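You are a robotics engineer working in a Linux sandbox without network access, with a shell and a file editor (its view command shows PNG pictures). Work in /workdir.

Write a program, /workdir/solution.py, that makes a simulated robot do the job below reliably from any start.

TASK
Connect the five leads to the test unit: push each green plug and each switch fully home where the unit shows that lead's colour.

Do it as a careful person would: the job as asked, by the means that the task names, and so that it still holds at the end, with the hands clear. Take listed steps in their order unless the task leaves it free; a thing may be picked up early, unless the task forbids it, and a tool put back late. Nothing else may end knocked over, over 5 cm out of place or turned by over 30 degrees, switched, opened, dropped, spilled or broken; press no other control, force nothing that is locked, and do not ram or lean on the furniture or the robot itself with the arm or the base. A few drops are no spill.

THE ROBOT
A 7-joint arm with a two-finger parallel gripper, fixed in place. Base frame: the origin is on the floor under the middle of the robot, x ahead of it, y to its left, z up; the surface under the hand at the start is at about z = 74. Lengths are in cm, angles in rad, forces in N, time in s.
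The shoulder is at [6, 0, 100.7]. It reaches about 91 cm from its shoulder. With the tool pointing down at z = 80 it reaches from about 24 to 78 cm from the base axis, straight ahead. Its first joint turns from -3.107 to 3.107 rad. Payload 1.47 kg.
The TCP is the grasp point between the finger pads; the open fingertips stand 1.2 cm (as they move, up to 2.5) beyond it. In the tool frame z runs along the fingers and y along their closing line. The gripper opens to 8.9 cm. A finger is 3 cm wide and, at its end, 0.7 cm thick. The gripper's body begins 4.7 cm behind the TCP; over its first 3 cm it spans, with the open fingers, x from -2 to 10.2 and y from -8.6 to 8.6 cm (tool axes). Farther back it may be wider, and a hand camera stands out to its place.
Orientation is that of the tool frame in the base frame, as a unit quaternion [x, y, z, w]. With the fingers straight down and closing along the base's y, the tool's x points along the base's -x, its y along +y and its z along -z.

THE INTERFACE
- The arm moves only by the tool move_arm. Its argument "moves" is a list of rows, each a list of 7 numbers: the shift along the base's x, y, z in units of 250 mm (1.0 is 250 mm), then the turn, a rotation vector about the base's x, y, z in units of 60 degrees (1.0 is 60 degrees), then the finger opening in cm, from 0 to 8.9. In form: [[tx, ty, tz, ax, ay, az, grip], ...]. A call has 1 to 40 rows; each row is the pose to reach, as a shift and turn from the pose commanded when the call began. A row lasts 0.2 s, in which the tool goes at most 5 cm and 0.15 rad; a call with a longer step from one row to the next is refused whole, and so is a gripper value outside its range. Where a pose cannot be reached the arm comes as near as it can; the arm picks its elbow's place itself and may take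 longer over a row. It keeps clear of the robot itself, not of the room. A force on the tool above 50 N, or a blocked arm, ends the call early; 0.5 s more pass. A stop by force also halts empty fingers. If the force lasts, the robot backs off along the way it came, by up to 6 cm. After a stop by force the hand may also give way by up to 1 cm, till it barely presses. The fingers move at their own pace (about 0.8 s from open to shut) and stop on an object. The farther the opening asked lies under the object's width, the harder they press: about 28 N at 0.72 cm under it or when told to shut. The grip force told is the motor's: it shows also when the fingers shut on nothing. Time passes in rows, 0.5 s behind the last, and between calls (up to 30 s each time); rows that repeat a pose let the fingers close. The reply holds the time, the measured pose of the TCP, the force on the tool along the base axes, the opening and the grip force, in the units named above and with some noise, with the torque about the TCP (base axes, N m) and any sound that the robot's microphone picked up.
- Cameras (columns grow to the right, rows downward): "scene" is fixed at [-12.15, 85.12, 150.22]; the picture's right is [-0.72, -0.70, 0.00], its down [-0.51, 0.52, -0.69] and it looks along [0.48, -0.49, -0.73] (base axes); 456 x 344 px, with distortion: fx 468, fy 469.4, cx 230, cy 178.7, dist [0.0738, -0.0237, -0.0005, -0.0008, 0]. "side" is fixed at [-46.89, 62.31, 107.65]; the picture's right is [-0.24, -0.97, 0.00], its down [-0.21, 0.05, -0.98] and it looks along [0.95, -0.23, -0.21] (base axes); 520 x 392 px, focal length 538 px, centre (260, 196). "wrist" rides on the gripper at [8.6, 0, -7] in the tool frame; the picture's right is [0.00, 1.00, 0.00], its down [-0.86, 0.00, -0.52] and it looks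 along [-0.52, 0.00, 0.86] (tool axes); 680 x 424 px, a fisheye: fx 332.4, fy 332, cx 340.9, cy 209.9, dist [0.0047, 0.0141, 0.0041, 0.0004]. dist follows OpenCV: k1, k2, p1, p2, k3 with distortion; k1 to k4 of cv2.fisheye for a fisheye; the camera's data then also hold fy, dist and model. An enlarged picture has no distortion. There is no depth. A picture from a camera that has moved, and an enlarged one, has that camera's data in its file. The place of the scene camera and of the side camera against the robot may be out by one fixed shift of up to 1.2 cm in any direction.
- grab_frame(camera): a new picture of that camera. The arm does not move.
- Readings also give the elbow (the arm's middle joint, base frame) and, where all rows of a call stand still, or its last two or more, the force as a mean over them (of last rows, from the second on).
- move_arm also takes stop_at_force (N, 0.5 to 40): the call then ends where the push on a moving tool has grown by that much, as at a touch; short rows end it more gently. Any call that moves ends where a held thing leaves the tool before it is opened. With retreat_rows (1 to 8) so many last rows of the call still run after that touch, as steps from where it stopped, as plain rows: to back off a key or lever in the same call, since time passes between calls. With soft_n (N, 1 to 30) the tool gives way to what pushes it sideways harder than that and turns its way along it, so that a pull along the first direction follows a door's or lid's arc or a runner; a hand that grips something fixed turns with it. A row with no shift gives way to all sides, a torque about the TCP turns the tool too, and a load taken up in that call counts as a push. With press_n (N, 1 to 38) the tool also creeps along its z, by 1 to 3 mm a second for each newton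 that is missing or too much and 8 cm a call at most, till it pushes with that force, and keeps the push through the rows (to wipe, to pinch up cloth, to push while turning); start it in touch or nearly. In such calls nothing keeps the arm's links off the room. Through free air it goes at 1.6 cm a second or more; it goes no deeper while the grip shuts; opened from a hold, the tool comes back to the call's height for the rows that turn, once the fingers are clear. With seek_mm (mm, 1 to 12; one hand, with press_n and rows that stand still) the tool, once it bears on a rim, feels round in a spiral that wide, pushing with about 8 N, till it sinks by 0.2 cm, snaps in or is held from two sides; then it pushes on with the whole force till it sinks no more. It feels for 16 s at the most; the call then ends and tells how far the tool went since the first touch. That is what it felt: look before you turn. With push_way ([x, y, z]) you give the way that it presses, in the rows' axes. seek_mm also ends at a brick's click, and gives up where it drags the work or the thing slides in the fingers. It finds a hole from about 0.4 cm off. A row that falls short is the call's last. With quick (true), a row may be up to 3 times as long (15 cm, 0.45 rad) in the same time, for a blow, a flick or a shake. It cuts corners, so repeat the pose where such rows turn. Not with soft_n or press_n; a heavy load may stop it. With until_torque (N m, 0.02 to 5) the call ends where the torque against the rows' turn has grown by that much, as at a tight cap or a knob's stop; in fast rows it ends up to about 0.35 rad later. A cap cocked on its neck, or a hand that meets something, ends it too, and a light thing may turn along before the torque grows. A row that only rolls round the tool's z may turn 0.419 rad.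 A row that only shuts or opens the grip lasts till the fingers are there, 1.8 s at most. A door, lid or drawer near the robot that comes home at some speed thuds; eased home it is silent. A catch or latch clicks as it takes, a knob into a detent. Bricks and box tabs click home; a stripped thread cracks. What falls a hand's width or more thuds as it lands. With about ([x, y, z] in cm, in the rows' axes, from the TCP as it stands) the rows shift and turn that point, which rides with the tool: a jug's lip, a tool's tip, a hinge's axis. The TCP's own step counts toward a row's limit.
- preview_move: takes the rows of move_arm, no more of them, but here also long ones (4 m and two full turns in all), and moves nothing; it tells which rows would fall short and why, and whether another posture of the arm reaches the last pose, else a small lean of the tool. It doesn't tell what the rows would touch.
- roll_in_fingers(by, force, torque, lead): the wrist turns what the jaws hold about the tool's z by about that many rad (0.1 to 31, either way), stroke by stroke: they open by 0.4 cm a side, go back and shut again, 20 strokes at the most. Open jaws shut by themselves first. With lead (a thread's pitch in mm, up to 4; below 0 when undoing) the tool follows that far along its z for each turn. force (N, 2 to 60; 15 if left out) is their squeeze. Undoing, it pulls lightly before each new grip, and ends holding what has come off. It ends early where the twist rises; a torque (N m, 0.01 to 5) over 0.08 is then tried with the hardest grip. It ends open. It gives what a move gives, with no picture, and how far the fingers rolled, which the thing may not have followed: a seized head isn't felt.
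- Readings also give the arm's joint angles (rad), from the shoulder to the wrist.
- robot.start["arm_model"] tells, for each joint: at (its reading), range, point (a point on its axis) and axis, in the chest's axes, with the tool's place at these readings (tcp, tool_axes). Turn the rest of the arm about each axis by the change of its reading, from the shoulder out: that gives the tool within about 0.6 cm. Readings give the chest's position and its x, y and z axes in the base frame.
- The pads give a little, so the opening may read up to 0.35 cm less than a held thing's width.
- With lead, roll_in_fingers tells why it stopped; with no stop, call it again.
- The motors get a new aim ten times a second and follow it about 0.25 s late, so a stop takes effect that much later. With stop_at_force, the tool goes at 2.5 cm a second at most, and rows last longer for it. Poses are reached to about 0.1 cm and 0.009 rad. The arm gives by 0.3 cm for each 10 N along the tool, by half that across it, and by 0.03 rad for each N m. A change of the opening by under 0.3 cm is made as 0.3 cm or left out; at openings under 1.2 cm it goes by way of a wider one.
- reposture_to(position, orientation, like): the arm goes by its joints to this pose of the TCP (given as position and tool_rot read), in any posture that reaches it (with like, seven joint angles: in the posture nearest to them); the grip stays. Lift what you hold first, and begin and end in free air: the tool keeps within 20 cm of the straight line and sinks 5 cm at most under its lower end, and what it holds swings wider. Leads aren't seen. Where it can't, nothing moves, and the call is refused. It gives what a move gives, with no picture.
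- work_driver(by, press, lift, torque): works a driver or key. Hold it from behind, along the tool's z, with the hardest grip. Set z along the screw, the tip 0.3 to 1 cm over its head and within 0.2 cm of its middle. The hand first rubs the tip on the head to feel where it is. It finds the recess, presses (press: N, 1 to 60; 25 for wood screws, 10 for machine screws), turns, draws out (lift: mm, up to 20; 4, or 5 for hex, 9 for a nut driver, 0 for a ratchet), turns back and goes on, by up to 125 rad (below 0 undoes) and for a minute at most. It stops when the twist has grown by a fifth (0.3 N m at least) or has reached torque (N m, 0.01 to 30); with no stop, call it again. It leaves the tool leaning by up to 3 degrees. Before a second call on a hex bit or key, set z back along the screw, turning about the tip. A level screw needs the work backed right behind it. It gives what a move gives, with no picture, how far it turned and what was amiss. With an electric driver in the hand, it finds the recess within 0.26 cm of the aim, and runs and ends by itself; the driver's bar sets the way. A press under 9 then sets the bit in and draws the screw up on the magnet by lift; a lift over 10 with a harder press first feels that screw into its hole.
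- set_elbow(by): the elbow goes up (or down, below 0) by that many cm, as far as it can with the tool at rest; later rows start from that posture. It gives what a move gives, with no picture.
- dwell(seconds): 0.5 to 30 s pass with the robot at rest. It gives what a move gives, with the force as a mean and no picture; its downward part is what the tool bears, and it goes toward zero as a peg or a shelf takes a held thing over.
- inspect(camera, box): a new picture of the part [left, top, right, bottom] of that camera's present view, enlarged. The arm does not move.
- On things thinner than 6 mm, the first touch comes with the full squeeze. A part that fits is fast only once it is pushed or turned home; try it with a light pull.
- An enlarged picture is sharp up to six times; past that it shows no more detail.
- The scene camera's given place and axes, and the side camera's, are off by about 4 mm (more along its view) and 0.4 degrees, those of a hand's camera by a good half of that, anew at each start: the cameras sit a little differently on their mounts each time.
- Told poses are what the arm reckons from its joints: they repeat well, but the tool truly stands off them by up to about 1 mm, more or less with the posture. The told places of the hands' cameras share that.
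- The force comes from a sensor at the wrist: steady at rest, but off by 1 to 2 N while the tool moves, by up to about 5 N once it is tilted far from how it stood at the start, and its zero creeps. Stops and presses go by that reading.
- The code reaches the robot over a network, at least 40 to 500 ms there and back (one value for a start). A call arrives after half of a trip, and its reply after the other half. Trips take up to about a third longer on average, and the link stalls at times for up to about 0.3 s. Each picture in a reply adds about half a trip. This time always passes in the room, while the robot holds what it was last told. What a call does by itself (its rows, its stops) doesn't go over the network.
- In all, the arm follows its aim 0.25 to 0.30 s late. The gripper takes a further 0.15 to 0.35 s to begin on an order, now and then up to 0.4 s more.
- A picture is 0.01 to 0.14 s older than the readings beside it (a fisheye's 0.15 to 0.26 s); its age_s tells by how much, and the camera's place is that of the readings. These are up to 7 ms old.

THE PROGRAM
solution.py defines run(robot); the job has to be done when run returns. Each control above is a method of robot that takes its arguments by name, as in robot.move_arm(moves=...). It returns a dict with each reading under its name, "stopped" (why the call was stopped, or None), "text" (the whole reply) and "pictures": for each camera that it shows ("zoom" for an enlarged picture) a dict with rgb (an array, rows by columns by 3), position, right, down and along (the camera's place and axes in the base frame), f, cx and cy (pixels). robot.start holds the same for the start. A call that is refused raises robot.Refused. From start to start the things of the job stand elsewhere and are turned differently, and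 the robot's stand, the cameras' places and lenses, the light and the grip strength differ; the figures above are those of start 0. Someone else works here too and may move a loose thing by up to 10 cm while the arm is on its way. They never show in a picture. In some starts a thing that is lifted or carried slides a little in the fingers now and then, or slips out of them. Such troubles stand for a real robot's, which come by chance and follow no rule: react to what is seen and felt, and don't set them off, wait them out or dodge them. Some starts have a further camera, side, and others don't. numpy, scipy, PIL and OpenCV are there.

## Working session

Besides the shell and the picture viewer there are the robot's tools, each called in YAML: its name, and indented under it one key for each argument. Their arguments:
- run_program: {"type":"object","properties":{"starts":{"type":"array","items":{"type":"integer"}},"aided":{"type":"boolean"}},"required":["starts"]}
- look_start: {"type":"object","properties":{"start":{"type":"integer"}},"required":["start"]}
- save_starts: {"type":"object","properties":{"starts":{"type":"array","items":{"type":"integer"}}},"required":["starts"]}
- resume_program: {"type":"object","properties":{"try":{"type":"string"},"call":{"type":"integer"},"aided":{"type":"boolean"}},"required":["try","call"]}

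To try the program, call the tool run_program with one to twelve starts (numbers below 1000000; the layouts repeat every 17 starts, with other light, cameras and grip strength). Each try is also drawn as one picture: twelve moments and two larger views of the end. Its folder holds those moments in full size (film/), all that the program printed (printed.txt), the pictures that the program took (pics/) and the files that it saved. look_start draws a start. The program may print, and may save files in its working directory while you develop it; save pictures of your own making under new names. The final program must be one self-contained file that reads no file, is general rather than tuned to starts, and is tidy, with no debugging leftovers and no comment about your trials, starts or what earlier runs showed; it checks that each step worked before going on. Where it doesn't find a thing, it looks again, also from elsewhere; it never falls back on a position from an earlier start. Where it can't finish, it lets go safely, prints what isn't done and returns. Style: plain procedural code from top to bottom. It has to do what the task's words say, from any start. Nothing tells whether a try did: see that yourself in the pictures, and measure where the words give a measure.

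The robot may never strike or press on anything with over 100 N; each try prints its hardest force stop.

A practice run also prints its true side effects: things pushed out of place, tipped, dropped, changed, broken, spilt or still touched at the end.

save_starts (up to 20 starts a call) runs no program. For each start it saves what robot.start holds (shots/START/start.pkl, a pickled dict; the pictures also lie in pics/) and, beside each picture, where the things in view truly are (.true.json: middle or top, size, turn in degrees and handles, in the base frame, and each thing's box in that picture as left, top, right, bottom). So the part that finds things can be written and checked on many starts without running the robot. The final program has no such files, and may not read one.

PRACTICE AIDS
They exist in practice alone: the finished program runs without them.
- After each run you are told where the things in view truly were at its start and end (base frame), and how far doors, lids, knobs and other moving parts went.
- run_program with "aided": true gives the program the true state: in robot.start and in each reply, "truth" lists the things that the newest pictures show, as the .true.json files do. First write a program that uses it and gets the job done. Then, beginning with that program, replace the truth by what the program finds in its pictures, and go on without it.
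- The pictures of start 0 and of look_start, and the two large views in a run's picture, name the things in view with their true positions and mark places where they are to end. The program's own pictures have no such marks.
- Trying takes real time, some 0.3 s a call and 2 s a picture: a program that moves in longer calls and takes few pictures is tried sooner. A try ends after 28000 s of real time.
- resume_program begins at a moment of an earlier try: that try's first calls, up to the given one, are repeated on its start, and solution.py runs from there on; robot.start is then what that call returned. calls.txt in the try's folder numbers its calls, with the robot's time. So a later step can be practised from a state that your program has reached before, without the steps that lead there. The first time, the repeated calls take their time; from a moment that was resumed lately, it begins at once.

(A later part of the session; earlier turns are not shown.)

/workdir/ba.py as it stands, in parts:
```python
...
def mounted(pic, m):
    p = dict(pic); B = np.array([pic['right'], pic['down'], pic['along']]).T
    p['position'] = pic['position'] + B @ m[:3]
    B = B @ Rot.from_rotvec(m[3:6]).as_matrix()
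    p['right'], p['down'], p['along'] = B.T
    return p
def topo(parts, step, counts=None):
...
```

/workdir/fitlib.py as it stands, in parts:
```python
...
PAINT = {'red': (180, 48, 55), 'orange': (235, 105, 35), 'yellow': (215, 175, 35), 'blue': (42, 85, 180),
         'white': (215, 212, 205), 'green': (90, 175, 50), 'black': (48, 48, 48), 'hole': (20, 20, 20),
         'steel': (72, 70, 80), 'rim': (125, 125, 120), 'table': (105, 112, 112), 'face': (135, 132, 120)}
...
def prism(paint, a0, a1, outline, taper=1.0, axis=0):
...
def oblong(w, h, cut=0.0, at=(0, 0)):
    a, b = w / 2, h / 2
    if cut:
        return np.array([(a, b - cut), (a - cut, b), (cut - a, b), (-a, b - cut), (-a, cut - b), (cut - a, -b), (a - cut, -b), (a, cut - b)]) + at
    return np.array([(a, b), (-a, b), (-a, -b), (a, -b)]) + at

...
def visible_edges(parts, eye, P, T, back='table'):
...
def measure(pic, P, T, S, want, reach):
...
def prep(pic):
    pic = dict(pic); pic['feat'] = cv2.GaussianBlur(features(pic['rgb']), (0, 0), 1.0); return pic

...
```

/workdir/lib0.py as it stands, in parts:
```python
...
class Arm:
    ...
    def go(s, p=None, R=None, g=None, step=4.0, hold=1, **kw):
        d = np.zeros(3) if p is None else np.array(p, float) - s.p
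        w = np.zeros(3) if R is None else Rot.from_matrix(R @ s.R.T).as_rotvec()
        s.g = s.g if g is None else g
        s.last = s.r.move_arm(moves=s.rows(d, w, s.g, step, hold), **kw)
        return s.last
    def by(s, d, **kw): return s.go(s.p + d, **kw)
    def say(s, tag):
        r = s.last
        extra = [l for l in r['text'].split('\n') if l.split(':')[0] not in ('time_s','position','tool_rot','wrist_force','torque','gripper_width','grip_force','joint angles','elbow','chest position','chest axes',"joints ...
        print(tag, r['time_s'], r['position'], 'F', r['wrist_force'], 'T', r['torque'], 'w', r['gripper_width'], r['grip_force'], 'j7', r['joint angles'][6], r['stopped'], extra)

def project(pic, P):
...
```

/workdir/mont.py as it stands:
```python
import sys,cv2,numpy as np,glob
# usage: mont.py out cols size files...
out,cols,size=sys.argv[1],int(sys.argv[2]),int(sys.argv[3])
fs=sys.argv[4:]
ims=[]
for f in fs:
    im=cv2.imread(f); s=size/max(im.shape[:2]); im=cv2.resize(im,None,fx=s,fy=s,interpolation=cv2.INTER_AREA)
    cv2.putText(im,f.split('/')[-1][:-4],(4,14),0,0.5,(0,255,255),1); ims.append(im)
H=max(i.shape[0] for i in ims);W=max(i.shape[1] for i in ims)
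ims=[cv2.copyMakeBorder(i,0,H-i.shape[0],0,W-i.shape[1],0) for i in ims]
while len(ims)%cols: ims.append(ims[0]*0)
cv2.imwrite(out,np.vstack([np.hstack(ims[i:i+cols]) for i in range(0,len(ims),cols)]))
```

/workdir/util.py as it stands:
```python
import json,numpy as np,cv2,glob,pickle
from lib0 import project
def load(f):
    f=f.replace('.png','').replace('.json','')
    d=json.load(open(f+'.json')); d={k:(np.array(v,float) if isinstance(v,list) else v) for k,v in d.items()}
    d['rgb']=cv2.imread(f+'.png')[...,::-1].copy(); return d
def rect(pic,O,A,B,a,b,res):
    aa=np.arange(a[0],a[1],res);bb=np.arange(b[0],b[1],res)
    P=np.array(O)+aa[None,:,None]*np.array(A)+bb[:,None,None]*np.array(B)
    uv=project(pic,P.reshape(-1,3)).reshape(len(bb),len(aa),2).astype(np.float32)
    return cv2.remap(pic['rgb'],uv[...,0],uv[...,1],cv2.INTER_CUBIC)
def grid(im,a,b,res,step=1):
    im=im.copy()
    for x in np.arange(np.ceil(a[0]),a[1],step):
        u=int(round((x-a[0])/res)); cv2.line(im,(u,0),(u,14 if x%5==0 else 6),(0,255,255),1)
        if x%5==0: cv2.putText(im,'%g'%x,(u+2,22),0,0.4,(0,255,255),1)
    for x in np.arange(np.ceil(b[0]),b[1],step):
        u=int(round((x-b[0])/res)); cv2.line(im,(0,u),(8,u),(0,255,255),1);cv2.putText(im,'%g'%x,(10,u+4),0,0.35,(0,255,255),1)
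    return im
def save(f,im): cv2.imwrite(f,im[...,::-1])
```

View /workdir/tmp/a.png

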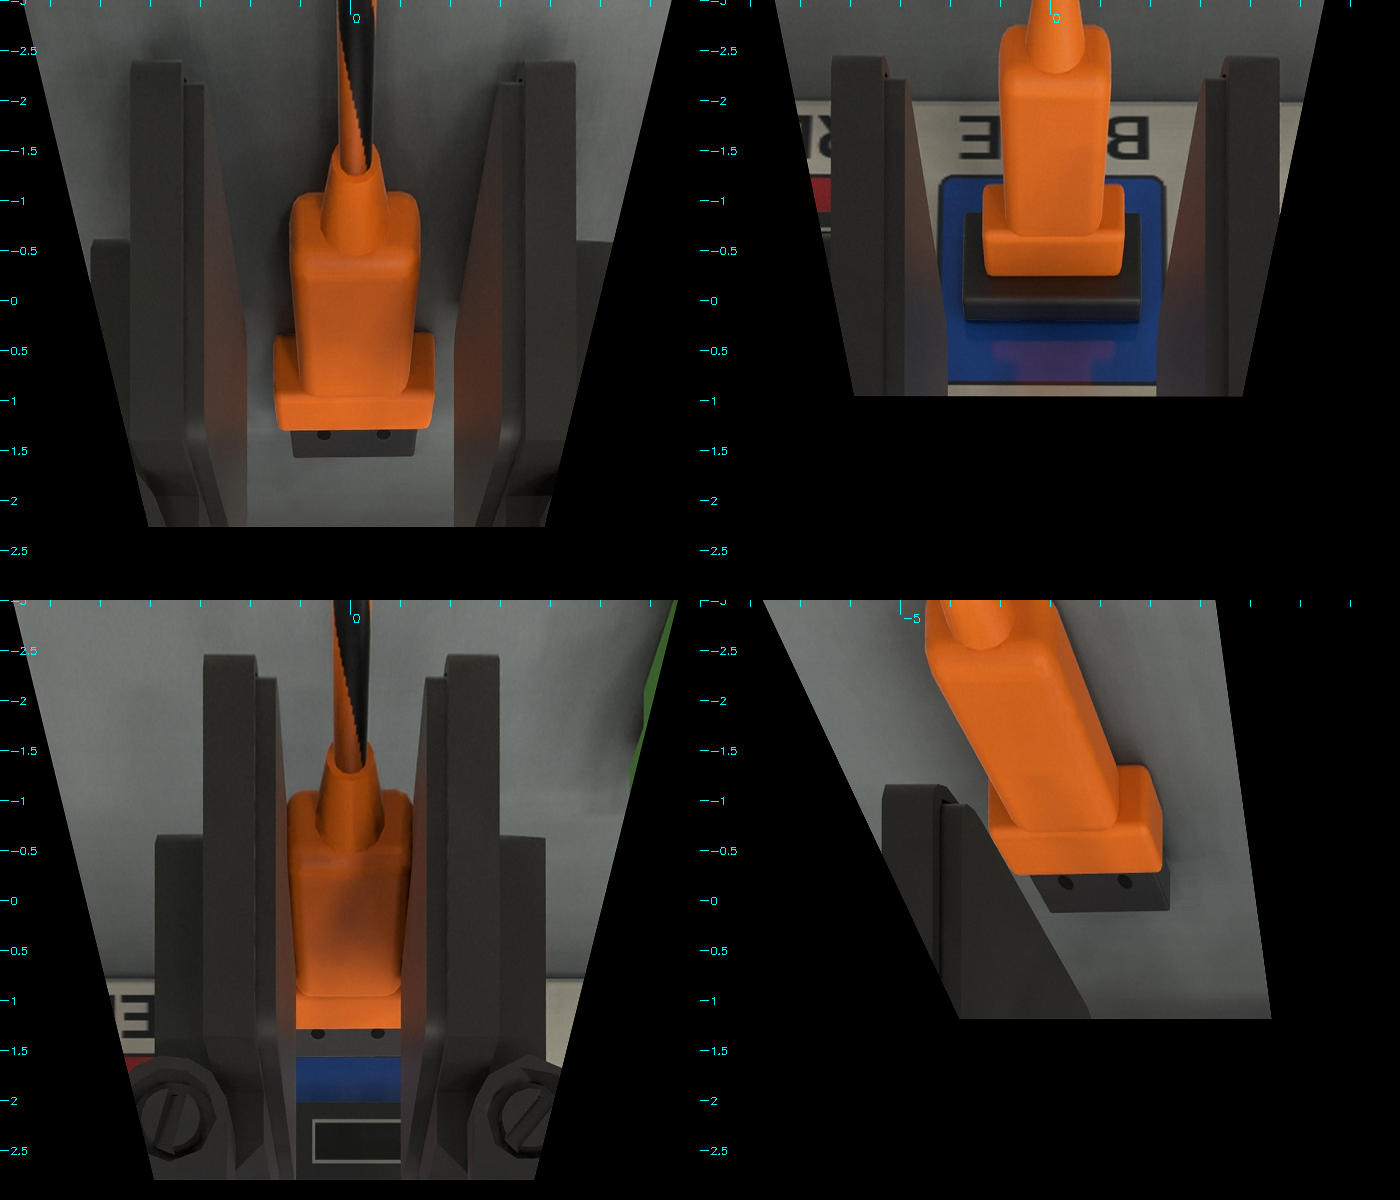

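```bash
cd /workdir && cat lib0.py > solution.py; cat >> solution.py <<'EOF'

def tool_R(yaw, pitch=0.0):
    R0 = np.array([[1., 0, 0], [0, -1, 0], [0, 0, -1]])
    return Rot.from_euler('z', yaw).as_matrix() @ Rot.from_euler('y', -pitch).as_matrix() @ R0

def run(robot):
    a = Arm(robot)
    out = []
    def zoom(tag, box):
        r = robot.inspect(camera='wrist', box=box); out.append((tag, a.last, r))
        print(tag, [(t['name'], t['centre'], t.get('yaw'), t.get('tilt'), t.get('foot_top_z')) for t in r['truth'] if t['name'] in ('orange lead switch', 'orange lead plug')])
    def full(tag):
        r = robot.grab_frame(camera='wrist'); out.append((tag, a.last, r))
    def go2(p, R, **k):
        a.go(p, R, **k); a.go(p, R, hold=2)
    a.last = robot.reposture_to(position=[47, 4, 97], orientation=list(Rot.from_matrix(tool_R(0, 0.3)).as_quat()), like=[0.1, 0, 0, 1.8, 0, 1.3, 0]); a.say('rep'); print(a.last['joint angles'])
    go2([47, 4, 97], tool_R(0, 0.3)); full('over'); zoom('fing', [160, 200, 520, 420])
    go2([54, -4, 82], tool_R(0))
    go2([54, -4, 78], tool_R(0))
    a.by([0, 0, -2.6], step=0.1, stop_at_force=2); a.say('camtouch')
    a.by([0, 0, 6])
    for name, c, y, back, zoff in [('plug', [54.4, 5.0], 7.56, 0.0, 0), ('switch', [55.6, 0.0], -19.44, 1.2, 0.2)]:
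        h = math.radians(1.5); d = np.array([math.cos(h), math.sin(h)])
        p = np.array(c) - back * d
        go2([*(p - 5 * d), 83], tool_R(h, 0.3), g=3.0); zoom('close', [230, 10, 450, 230])
        a.go([*p, 82], tool_R(h), g=3.0); go2([*p, 76.65], tool_R(h), step=2); a.say('down')
        a.go(g=0.0, hold=4); a.say('grip')
        a.go([*p, 82.0], step=1); a.say('lift')
        go2([55.0, y, 79.95 + zoff], tool_R(0), step=2)
        full('before')
        zoom('before', [170, 0, 510, 340])
        zoom('before', [261, 140, 421, 300])
        a.by([4.5, 0, 0], step=0.3, stop_at_force=3); a.last['text'] = ''; a.say('touch')
        a.go(hold=3, press_n=30, push_way=[1, 0, 0], seek_mm=3); a.say('seek')
        a.go(g=3.0, hold=4); a.say('open')
        a.by([0, 0, 4])
        go2([52.5, y, 84], tool_R(0, 0.3))
        zoom('after', [230, 0, 450, 220])
    go2([47, 4, 97], tool_R(0, 0.3), g=8.9); full('over')
    pickle.dump(out, open('out.pkl', 'wb'))
EOF
```

```text
(no output)
```

run_program:
  starts: [3]
  aided: true

```text
start 3: the program ran to its end; ended at 99 s after 54 calls; force stops 0; side effects: none; picture: runs/007_start3/film.png
truly, at the start (base frame, cm): white test lead middle [38.7, 19.7, 74.3]; white lead plug middle [48.7, 27.1, 74.7], turned -66.0 degrees; white lead switch middle [51.8, 22.9, 74.5], turned -66.0 degrees; red test lead middle [39.3, 11.8, 74.3]; red lead plug middle [50.7, 16.9, 74.7], turned -78.0 degrees; red lead switch middle [52.7, 12.2, 74.5], turned -78.0 degrees; orange test lead middle [42.3, 2.1, 74.3]; orange lead plug middle [54.5, 5.0, 74.7], turned -89.0 degrees; orange lead switch middle [55.7, 0.0, 74.5], turned -89.0 degrees; blue test lead middle [37.2, -6.7, 74.3]; blue lead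 plug middle [49.3, -3.8, 74.7], turned -88.0 degrees; blue lead switch middle [50.5, -8.7, 74.5], turned -88.0 degrees; yellow test lead middle [44.3, -26.8, 74.3]; yellow lead plug middle [55.0, -20.4, 74.7], turned -71.0 degrees; yellow lead switch middle [57.6, -24.8, 74.5], turned -71.0 degrees; yellow tray middle [56.5, 42.5, 75.2], turned -90.0 degrees
truly, at the end (base frame, cm): white test lead middle [38.7, 19.7, 74.3]; white lead plug middle [48.7, 27.1, 74.7], turned -66.0 degrees; white lead switch middle [51.8, 22.9, 74.5], turned -66.0 degrees; red test lead middle [39.3, 11.8, 74.3]; red lead plug middle [50.7, 16.9, 74.7], turned -78.0 degrees; red lead switch middle [52.7, 12.2, 74.5], turned -78.0 degrees; orange test lead middle [48.8, -6.2, 76.1]; orange lead plug middle [58.8, 7.5, 77.9], turned -89.0 degrees; orange lead switch middle [59.9, -19.5, 78.0], turned -90.0 degrees; blue test lead middle [37.2, -6.7, 74.3]; blue lead plug middle [49.3, -3.8, 74.7], turned -88.0 degrees; blue lead switch middle [50.5, -8.7, 74.5], turned -88.0 degrees; yellow test lead middle [44.3, -26.8, 74.3]; yellow lead plug middle [55.0, -20.4, 74.7], turned -71.0 degrees; yellow lead switch middle [57.6, -24.8, 74.5], turned -71.0 degrees
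 as far along as the tool got ['']
seek 56.0 [58.9, 7.38, 79.72] F [2.0, 0.2, -0.5] T [0.01, 0.09, -0.05] w 1.41 28.1 j7 -0.251 stopped in row 4: it sank and bears again, or is held from two sides; the commanded pose is now the measured one ['mean force: [-7.67, 0.49, 0.2]', 'the tool went since the first touch: [0.7, -0.16, -0.24]', 'heard: snap', 'stopped in row 4: it sank and bears again, or is held from two sides; the commanded pose is now the measured one']
open 58.1 [58.87, 7.37, 79.69] F [0.4, 0.1, 0.1] T [-0.01, 0.04, 0.0] w 2.96 0.1 j7 -0.251 None ['mean force: [0.62, 0.07, -0.05]']
after [('orange lead plug', [58.8, 7.5, 77.9], -89.0, 93, [77.0, 78.7]), ('orange lead switch', [56.8, -0.5, 74.5], -92.0, 90, [74.0, 75.0])]
close [('orange lead plug', [58.8, 7.5, 77.9], -89.0, 93, [77.0, 78.7]), ('orange lead switch', [56.8, -0.5, 74.5], -92.0, 90, [74.0, 75.0])]
down 69.9 [54.43, -0.06, 76.7] F [0.0, 0.4, 0.0] T [-0.07, 0.0, -0.01] w 2.96 0.1 j7 -0.447 None ['mean force: [0.07, 0.43, 0.02]']
grip 72.0 [54.42, -0.06, 76.7] F [0.1, 0.5, 0.0] T [-0.09, 0.0, 0.0] w 1.63 28.1 j7 -0.447 None ['mean force: [0.03, 0.49, 0.0]']
lift 74.2 [54.44, -0.09, 81.99] F [0.1, 0.1, 0.0] T [-0.02, 0.01, 0.0] w 1.63 28.3 j7 -0.363 None []
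before [('orange lead plug', [58.8, 7.5, 77.9], -89.0, 93, [77.0, 78.7]), ('orange lead switch', [57.4, -19.5, 78.0], -94.0, 90, [77.4, 78.5])]
before [('orange lead plug', [58.8, 7.5, 77.9], -89.0, 93, [77.0, 78.7]), ('orange lead switch', [57.4, -19.5, 78.0], -94.0, 90, [77.4, 78.5])]
touch 81.5 [56.72, -19.44, 80.13] F [-0.7, 0.2, -0.5] T [-0.04, -0.01, -0.02] w 1.63 27.7 j7 -0.763 stopped in row 8: the force on the tool changed by as much as was asked; the commanded pose now lies on the row's line, as far along as the tool got ['']
seek 87.9 [58.29, -19.47, 80.3] F [-0.5, 0.3, 0.2] T [-0.09, 0.04, 0.03] w 1.6 27.9 j7 -0.648 stopped in row 4: it sank and bears again, or is held from two sides; the commanded pose is now the measured one ['mean force: [-13.15, 0.63, 1.93]', 'the tool went since the first touch: [1.53, -0.03, 0.16]', 'heard: snap', 'stopped in row 4: it sank and bears again, or is held from two sides; the commanded pose is now the measured one']
open 90.0 [58.29, -19.47, 80.3] F [0.2, 0.6, -0.3] T [-0.1, 0.02, 0.02] w 3.01 0.0 j7 -0.648 None ['mean force: [0.11, 0.43, -0.29]']
after [('orange lead plug', [58.8, 7.5, 77.9], -89.0, 93, [77.0, 78.7]), ('orange lead switch', [59.9, -19.5, 78.0], -90.0, 90, [77.5, 78.5])]
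```

```bash
cd /workdir; R=$(ls -d runs/* | tail -1); echo $R; head -14 $R/printed.txt | cut -c1-330; python3 mont.py tmp/a.png 4 450 $(ls $R/pics/*.png | tail -n +4 | grep -v -e XXX | head -13)
```

```text
runs/007_start3
rep 4.0 [46.94, 4.01, 97.01] F [-0.3, -0.5, 0.1] T [0.06, -0.05, 0.02] w 8.88 0.1 j7 0.449 None []
[0.761, -0.489, -0.609, 2.506, -0.457, 0.791, 0.449]
fing [('orange lead plug', [54.5, 5.0, 74.7], -89.0, 90, [74.0, 75.4]), ('orange lead switch', [55.7, 0.0, 74.5], -89.0, 90, [74.0, 75.0])]
camtouch 17.7 [54.09, -3.96, 76.25] F [-0.1, -0.1, 0.5] T [0.03, 0.0, 0.01] w 8.88 0.1 j7 -0.48 stopped in row 20: the force on the tool changed by as much as was asked; the commanded pose now lies on the row's line, as far along as the tool got ["stopped in row 20: the force on the tool changed by as much as was asked; the comm
close [('orange lead plug', [54.5, 5.0, 74.7], -89.0, 90, [74.0, 75.4]), ('orange lead switch', [55.7, 0.0, 74.5], -89.0, 90, [74.0, 75.0])]
down 26.6 [54.39, 5.02, 76.73] F [0.2, 0.0, 0.6] T [-0.01, 0.03, 0.01] w 2.96 0.1 j7 -0.302 None ['mean force: [0.19, -0.03, 0.54]']
grip 28.9 [54.39, 5.03, 76.73] F [0.3, 0.0, 0.5] T [0.0, 0.03, 0.02] w 1.41 28.5 j7 -0.302 None ['mean force: [0.23, -0.01, 0.55]']
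lift 31.0 [54.44, 4.97, 81.95] F [-0.1, -0.1, -0.2] T [0.03, -0.02, 0.01] w 1.41 27.8 j7 -0.223 None []
before [('orange lead plug', [55.1, 7.6, 77.9], -90.0, 90, [77.2, 78.6]), ('orange lead switch', [55.7, 0.0, 74.5], -88.0, 90, [74.0, 75.0])]
before [('orange lead plug', [55.1, 7.6, 77.9], -90.0, 90, [77.2, 78.6]), ('orange lead switch', [55.7, 0.0, 74.5], -88.0, 90, [74.0, 75.0])]
touch 37.6 [58.01, 7.53, 79.92] F [1.7, 1.0, -0.7] T [-0.06, 0.0, 0.03] w 1.41 27.5 j7 -0.209 stopped in row 12: the force on the tool changed by as much as was asked; the commanded pose now lies on the row's line, as far along as the tool got ['']
seek 56.0 [58.9, 7.38, 79.72] F [2.0, 0.2, -0.5] T [0.01, 0.09, -0.05] w 1.41 28.1 j7 -0.251 stopped in row 4: it sank and bears again, or is held from two sides; the commanded pose is now the measured one ['mean force: [-7.67, 0.49, 0.2]', 'the tool went since the first touch: [0.7, -0.16, -0.24]', 'heard: snap', 'stopped in ro
open 58.1 [58.87, 7.37, 79.69] F [0.4, 0.1, 0.1] T [-0.01, 0.04, 0.0] w 2.96 0.1 j7 -0.251 None ['mean force: [0.62, 0.07, -0.05]']
after [('orange lead plug', [58.8, 7.5, 77.9], -89.0, 93, [77.0, 78.7]), ('orange lead switch', [56.8, -0.5, 74.5], -92.0, 90, [74.0, 75.0])]
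```

View /workdir/tmp/a.png

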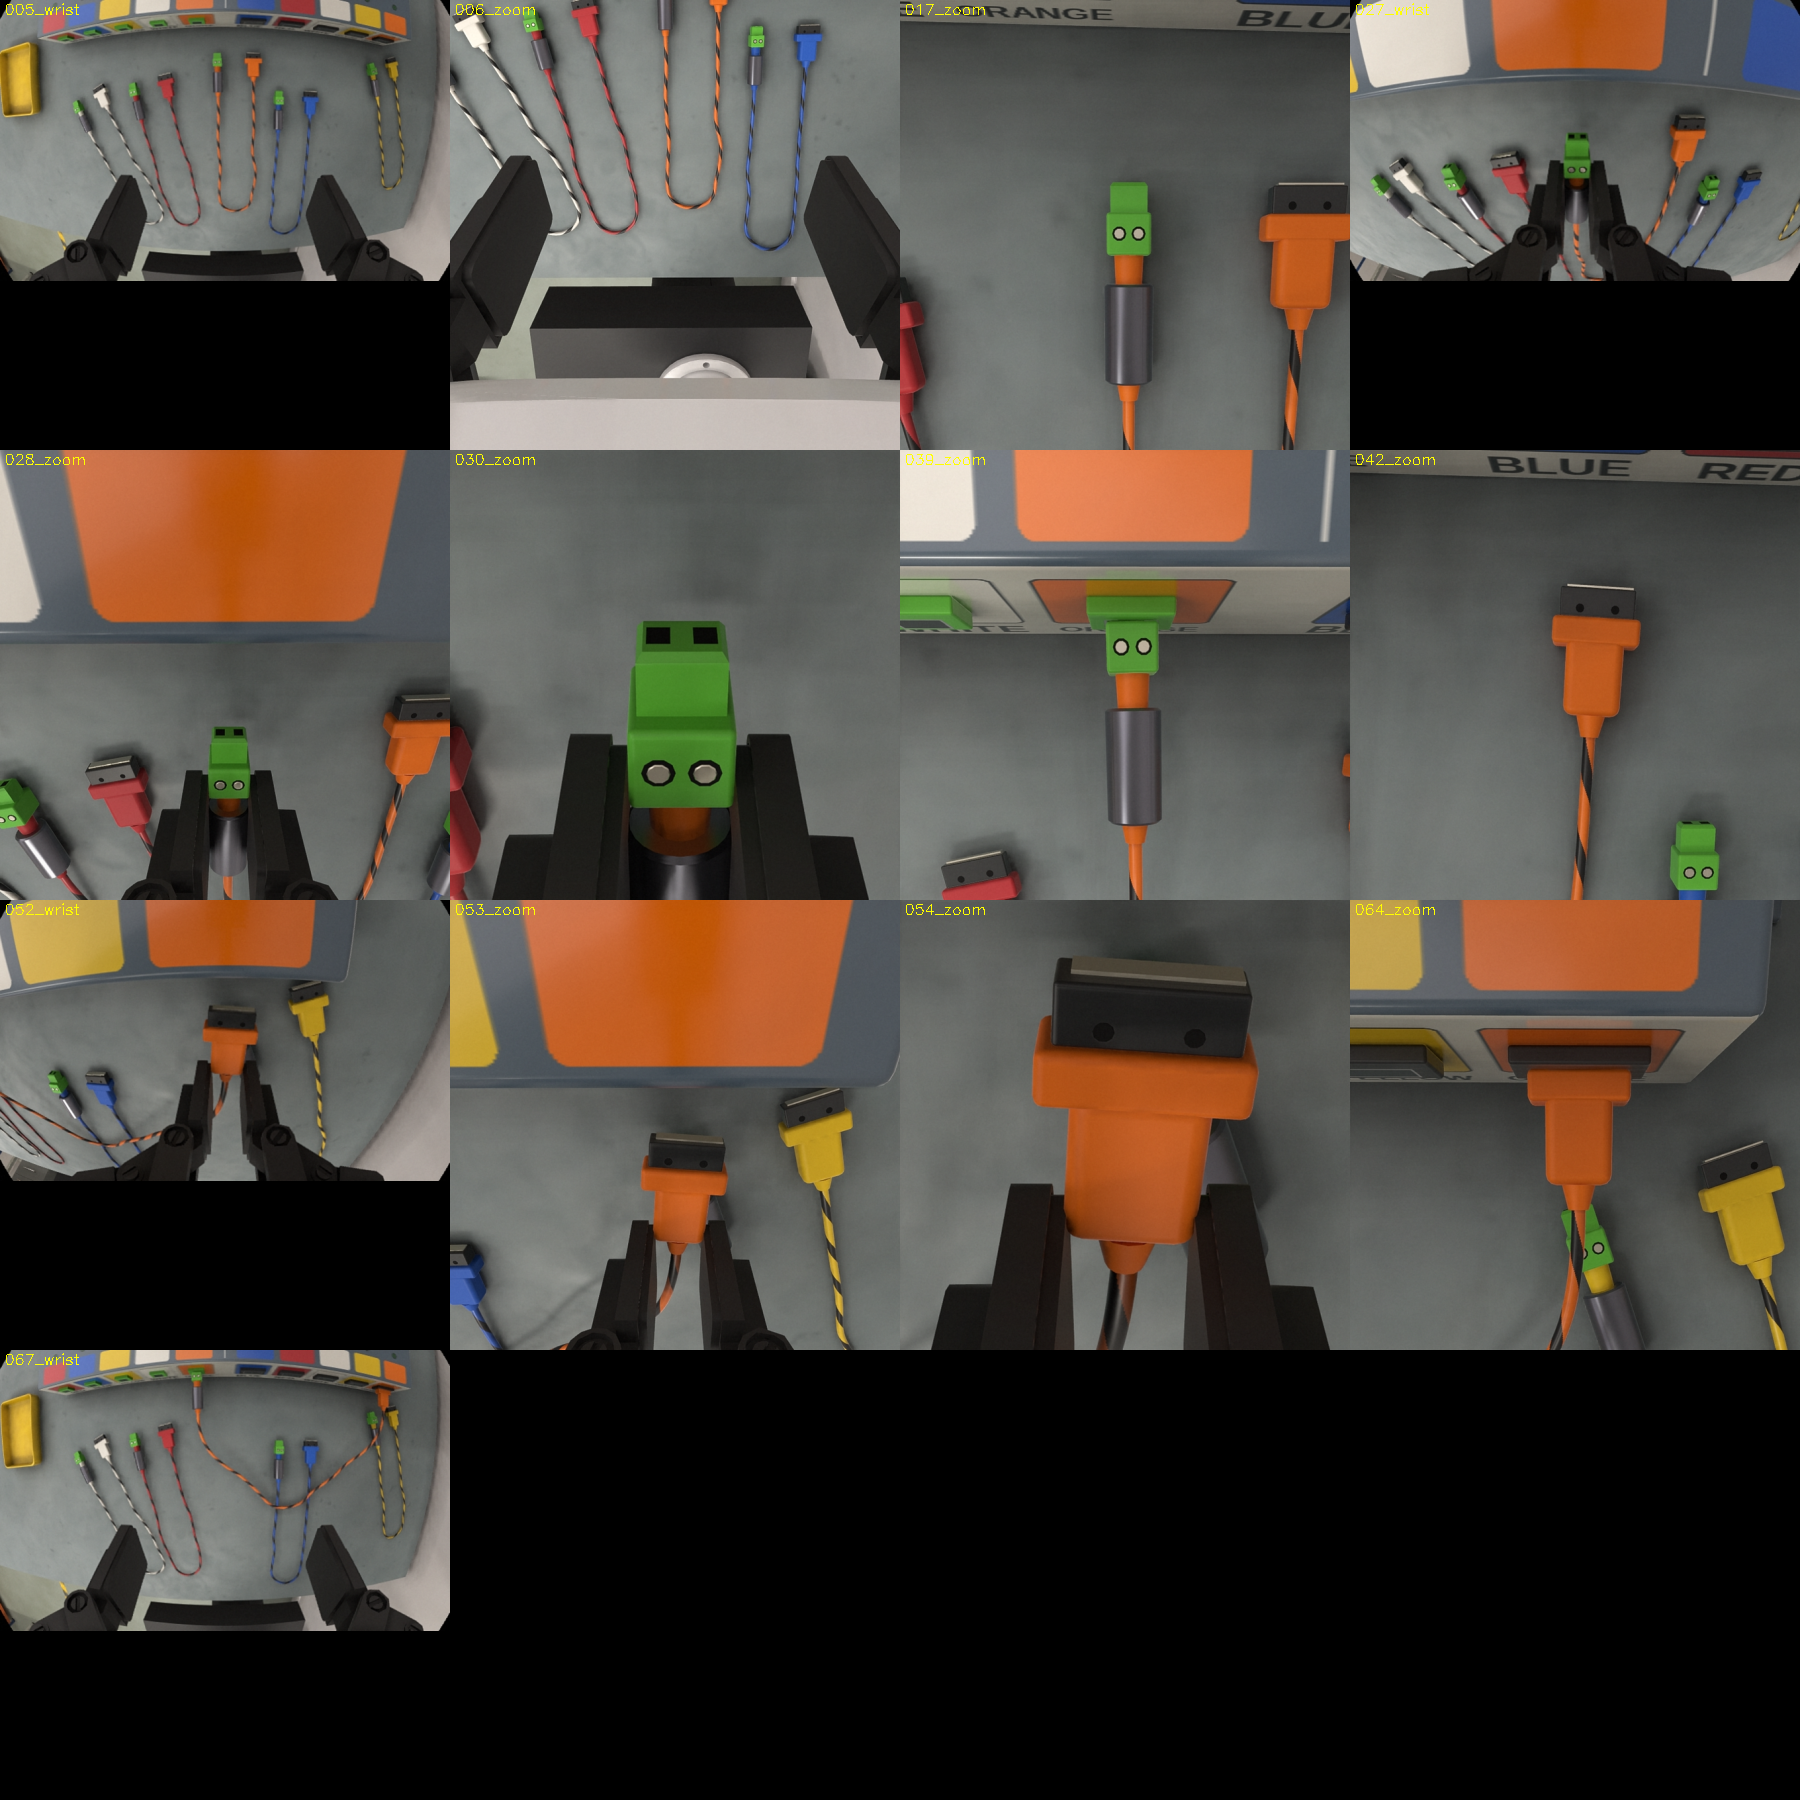

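```bash
cd /workdir && cat > top.py <<'EOF'
from ba import *
x,D=pickle.load(open('ba.pkl','rb')); m=x[:6]
out=pickle.load(open('runs/007_start3/out.pkl','rb'))
def tool_of(pic):
    # nominal mount
    M=np.array([[0,1,0],[-0.8563,0,-0.5165],[-0.5165,0,0.8563]])
    R=np.array([pic['right'],pic['down'],pic['along']]).T@M
    return R,pic['position']-R@[8.59,0.07,-7.0]
def fingers(q,w):
    hx,tip,out_,pad,padx,padtip=q
    P=[]
    for s in (-1,1):
        P.append(prism('black',tip-2.5,tip,oblong(2*hx,out_-pad,at=(0,s*(w/2+(out_+pad)/2))),axis=2))
        P.append(prism('black',tip-2.5,padtip,oblong(2*padx,pad,at=(0,s*(w/2+pad/2))),axis=2))
    return P
def solve(views,model,x0,sig,back,keep=None):
    x=np.array(x0,float)
    for reach in (14,14,8,8,5,5,3,3):
        H=np.diag(1/sig**2);g=(x0-x)/sig**2
        for v in views:
            p,parts,R,t=model(x,v);P,T,C=topo(parts,0.05)
            ok,S,want,size=visible_edges(parts,R.T@(p['position']-t),P,T,back)
            if keep: ok&=keep(P,x)
            rr=reach if p['f']>400 else max(2,reach//3)
            q,n,st=measure(p,P[ok]@R.T+t,T[ok]@R.T,S[ok]@R.T,want[ok],rr)
            def res(x):
                p,parts,R,t=model(x,v);return ((q-project(p,topo(parts,0,C)[0][ok]@R.T+t))*n).sum(1)
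            r=res(x);w=np.nan_to_num(np.clip(st/size[ok]/0.2,0,1))/(1+(r/(rr/3))**2)**2
            J=np.stack([(r-res(x+1e-4*e))/1e-4 for e in np.eye(len(x))],1)
            H+=J.T@(J*w[:,None])/4;g+=J.T@(w*r)/4
        x=x+np.linalg.solve(H,g)
    print(x,np.sqrt((w*r*r).sum()/w.sum()))
    return x
pics=[list(r['pictures'].values())[0] for t,l,r in out]
print([t for t,l,r in out])
def fm(x,pic):
    R,t=tool_of(pic); return prep2[id(pic)],fingers(x[:6],8.88),R,t+R@[x[6],x[7],0]
prep2={id(p):prep(mounted(p,m)) for p in pics}
x0=np.array([1.5,1.17,0.72,0.2,1.45,0.97,0,0]);sig=np.array([.1,.1,.1,.05,.1,.1,.01,.05])
for v in (pics[1],pics[0],pics[-1]): xf=solve([v],fm,x0,sig,'table',lambda P,x:P[:,2]>x[1]-1.6)
xf=solve([pics[1]],fm,x0,sig,'table',lambda P,x:P[:,2]>x[1]-1.6)
p,parts,R,t=fm(xf,pics[1]);P,T,C=topo(parts,0.05);ok=visible_edges(parts,R.T@(p['position']-t),P,T)[0]&(P[:,2]>xf[1]-1.6)
im=p['rgb'].copy()
for u,v in project(p,P[ok]@R.T+t): cv2.circle(im,(int(u*8),int(v*8)),6,(255,0,255),-1,cv2.LINE_AA,3)
PAINT['top']=(88,98,112)
def tm(x,v):
    pic,y,c=v
    return prep2[id(pic)],[prism(c,x[1],x[1]+x[2],oblong(x[3],0.002))],np.eye(3),np.array([61.05,y+x[4],x[0]])
x0=np.array([81,1.0,2.8,4.14,0]);sig=np.array([.3,.3,.3,.2,.2])
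k=lambda P,x:np.ones(len(P),bool)
ims=[im]
for vs in ([(pics[4],7.56,'orange'),(pics[6],7.56,'orange'),(pics[3],7.56,'orange'),(pics[3],12.56,'white')],[(pics[9],-19.44,'orange'),(pics[11],-19.44,'orange'),(pics[8],-19.44,'orange'),(pics[8],-14.44,'yellow')]):
    xt=solve(vs,tm,x0,sig,'top')
    p,parts,R,t=tm(xt,vs[2]);P,T,C=topo(parts,0.05);im=p['rgb'].copy()
    for u,v in project(p,P@R.T+t): cv2.circle(im,(int(u*8),int(v*8)),6,(255,0,255),-1,cv2.LINE_AA,3)
    ims.append(im[:250])
save('tmp/a.png',np.hstack([ims[0][150:650],np.vstack(ims[1:])]))
EOF
python3 top.py
```

```text
['over', 'fing', 'close', 'before', 'before', 'before', 'after', 'close', 'before', 'before', 'before', 'after', 'over']
[ 1.497  1.148  0.819  0.181  1.39   1.082 -0.003  0.038] 0.18581121145199492
[1.505 1.143 0.811 0.186 1.373 1.075 0.002 0.021] 0.1431340527763797
[1.504 1.148 0.808 0.185 1.381 1.086 0.001 0.022] 0.1435494441492207
[ 1.497  1.148  0.819  0.181  1.39   1.082 -0.003  0.038] 0.18581121145199492
[80.993  0.848  2.87   4.259  0.056] 0.31142350160590726
[80.952  0.866  2.894  4.277  0.051] 0.29992790325212665
```

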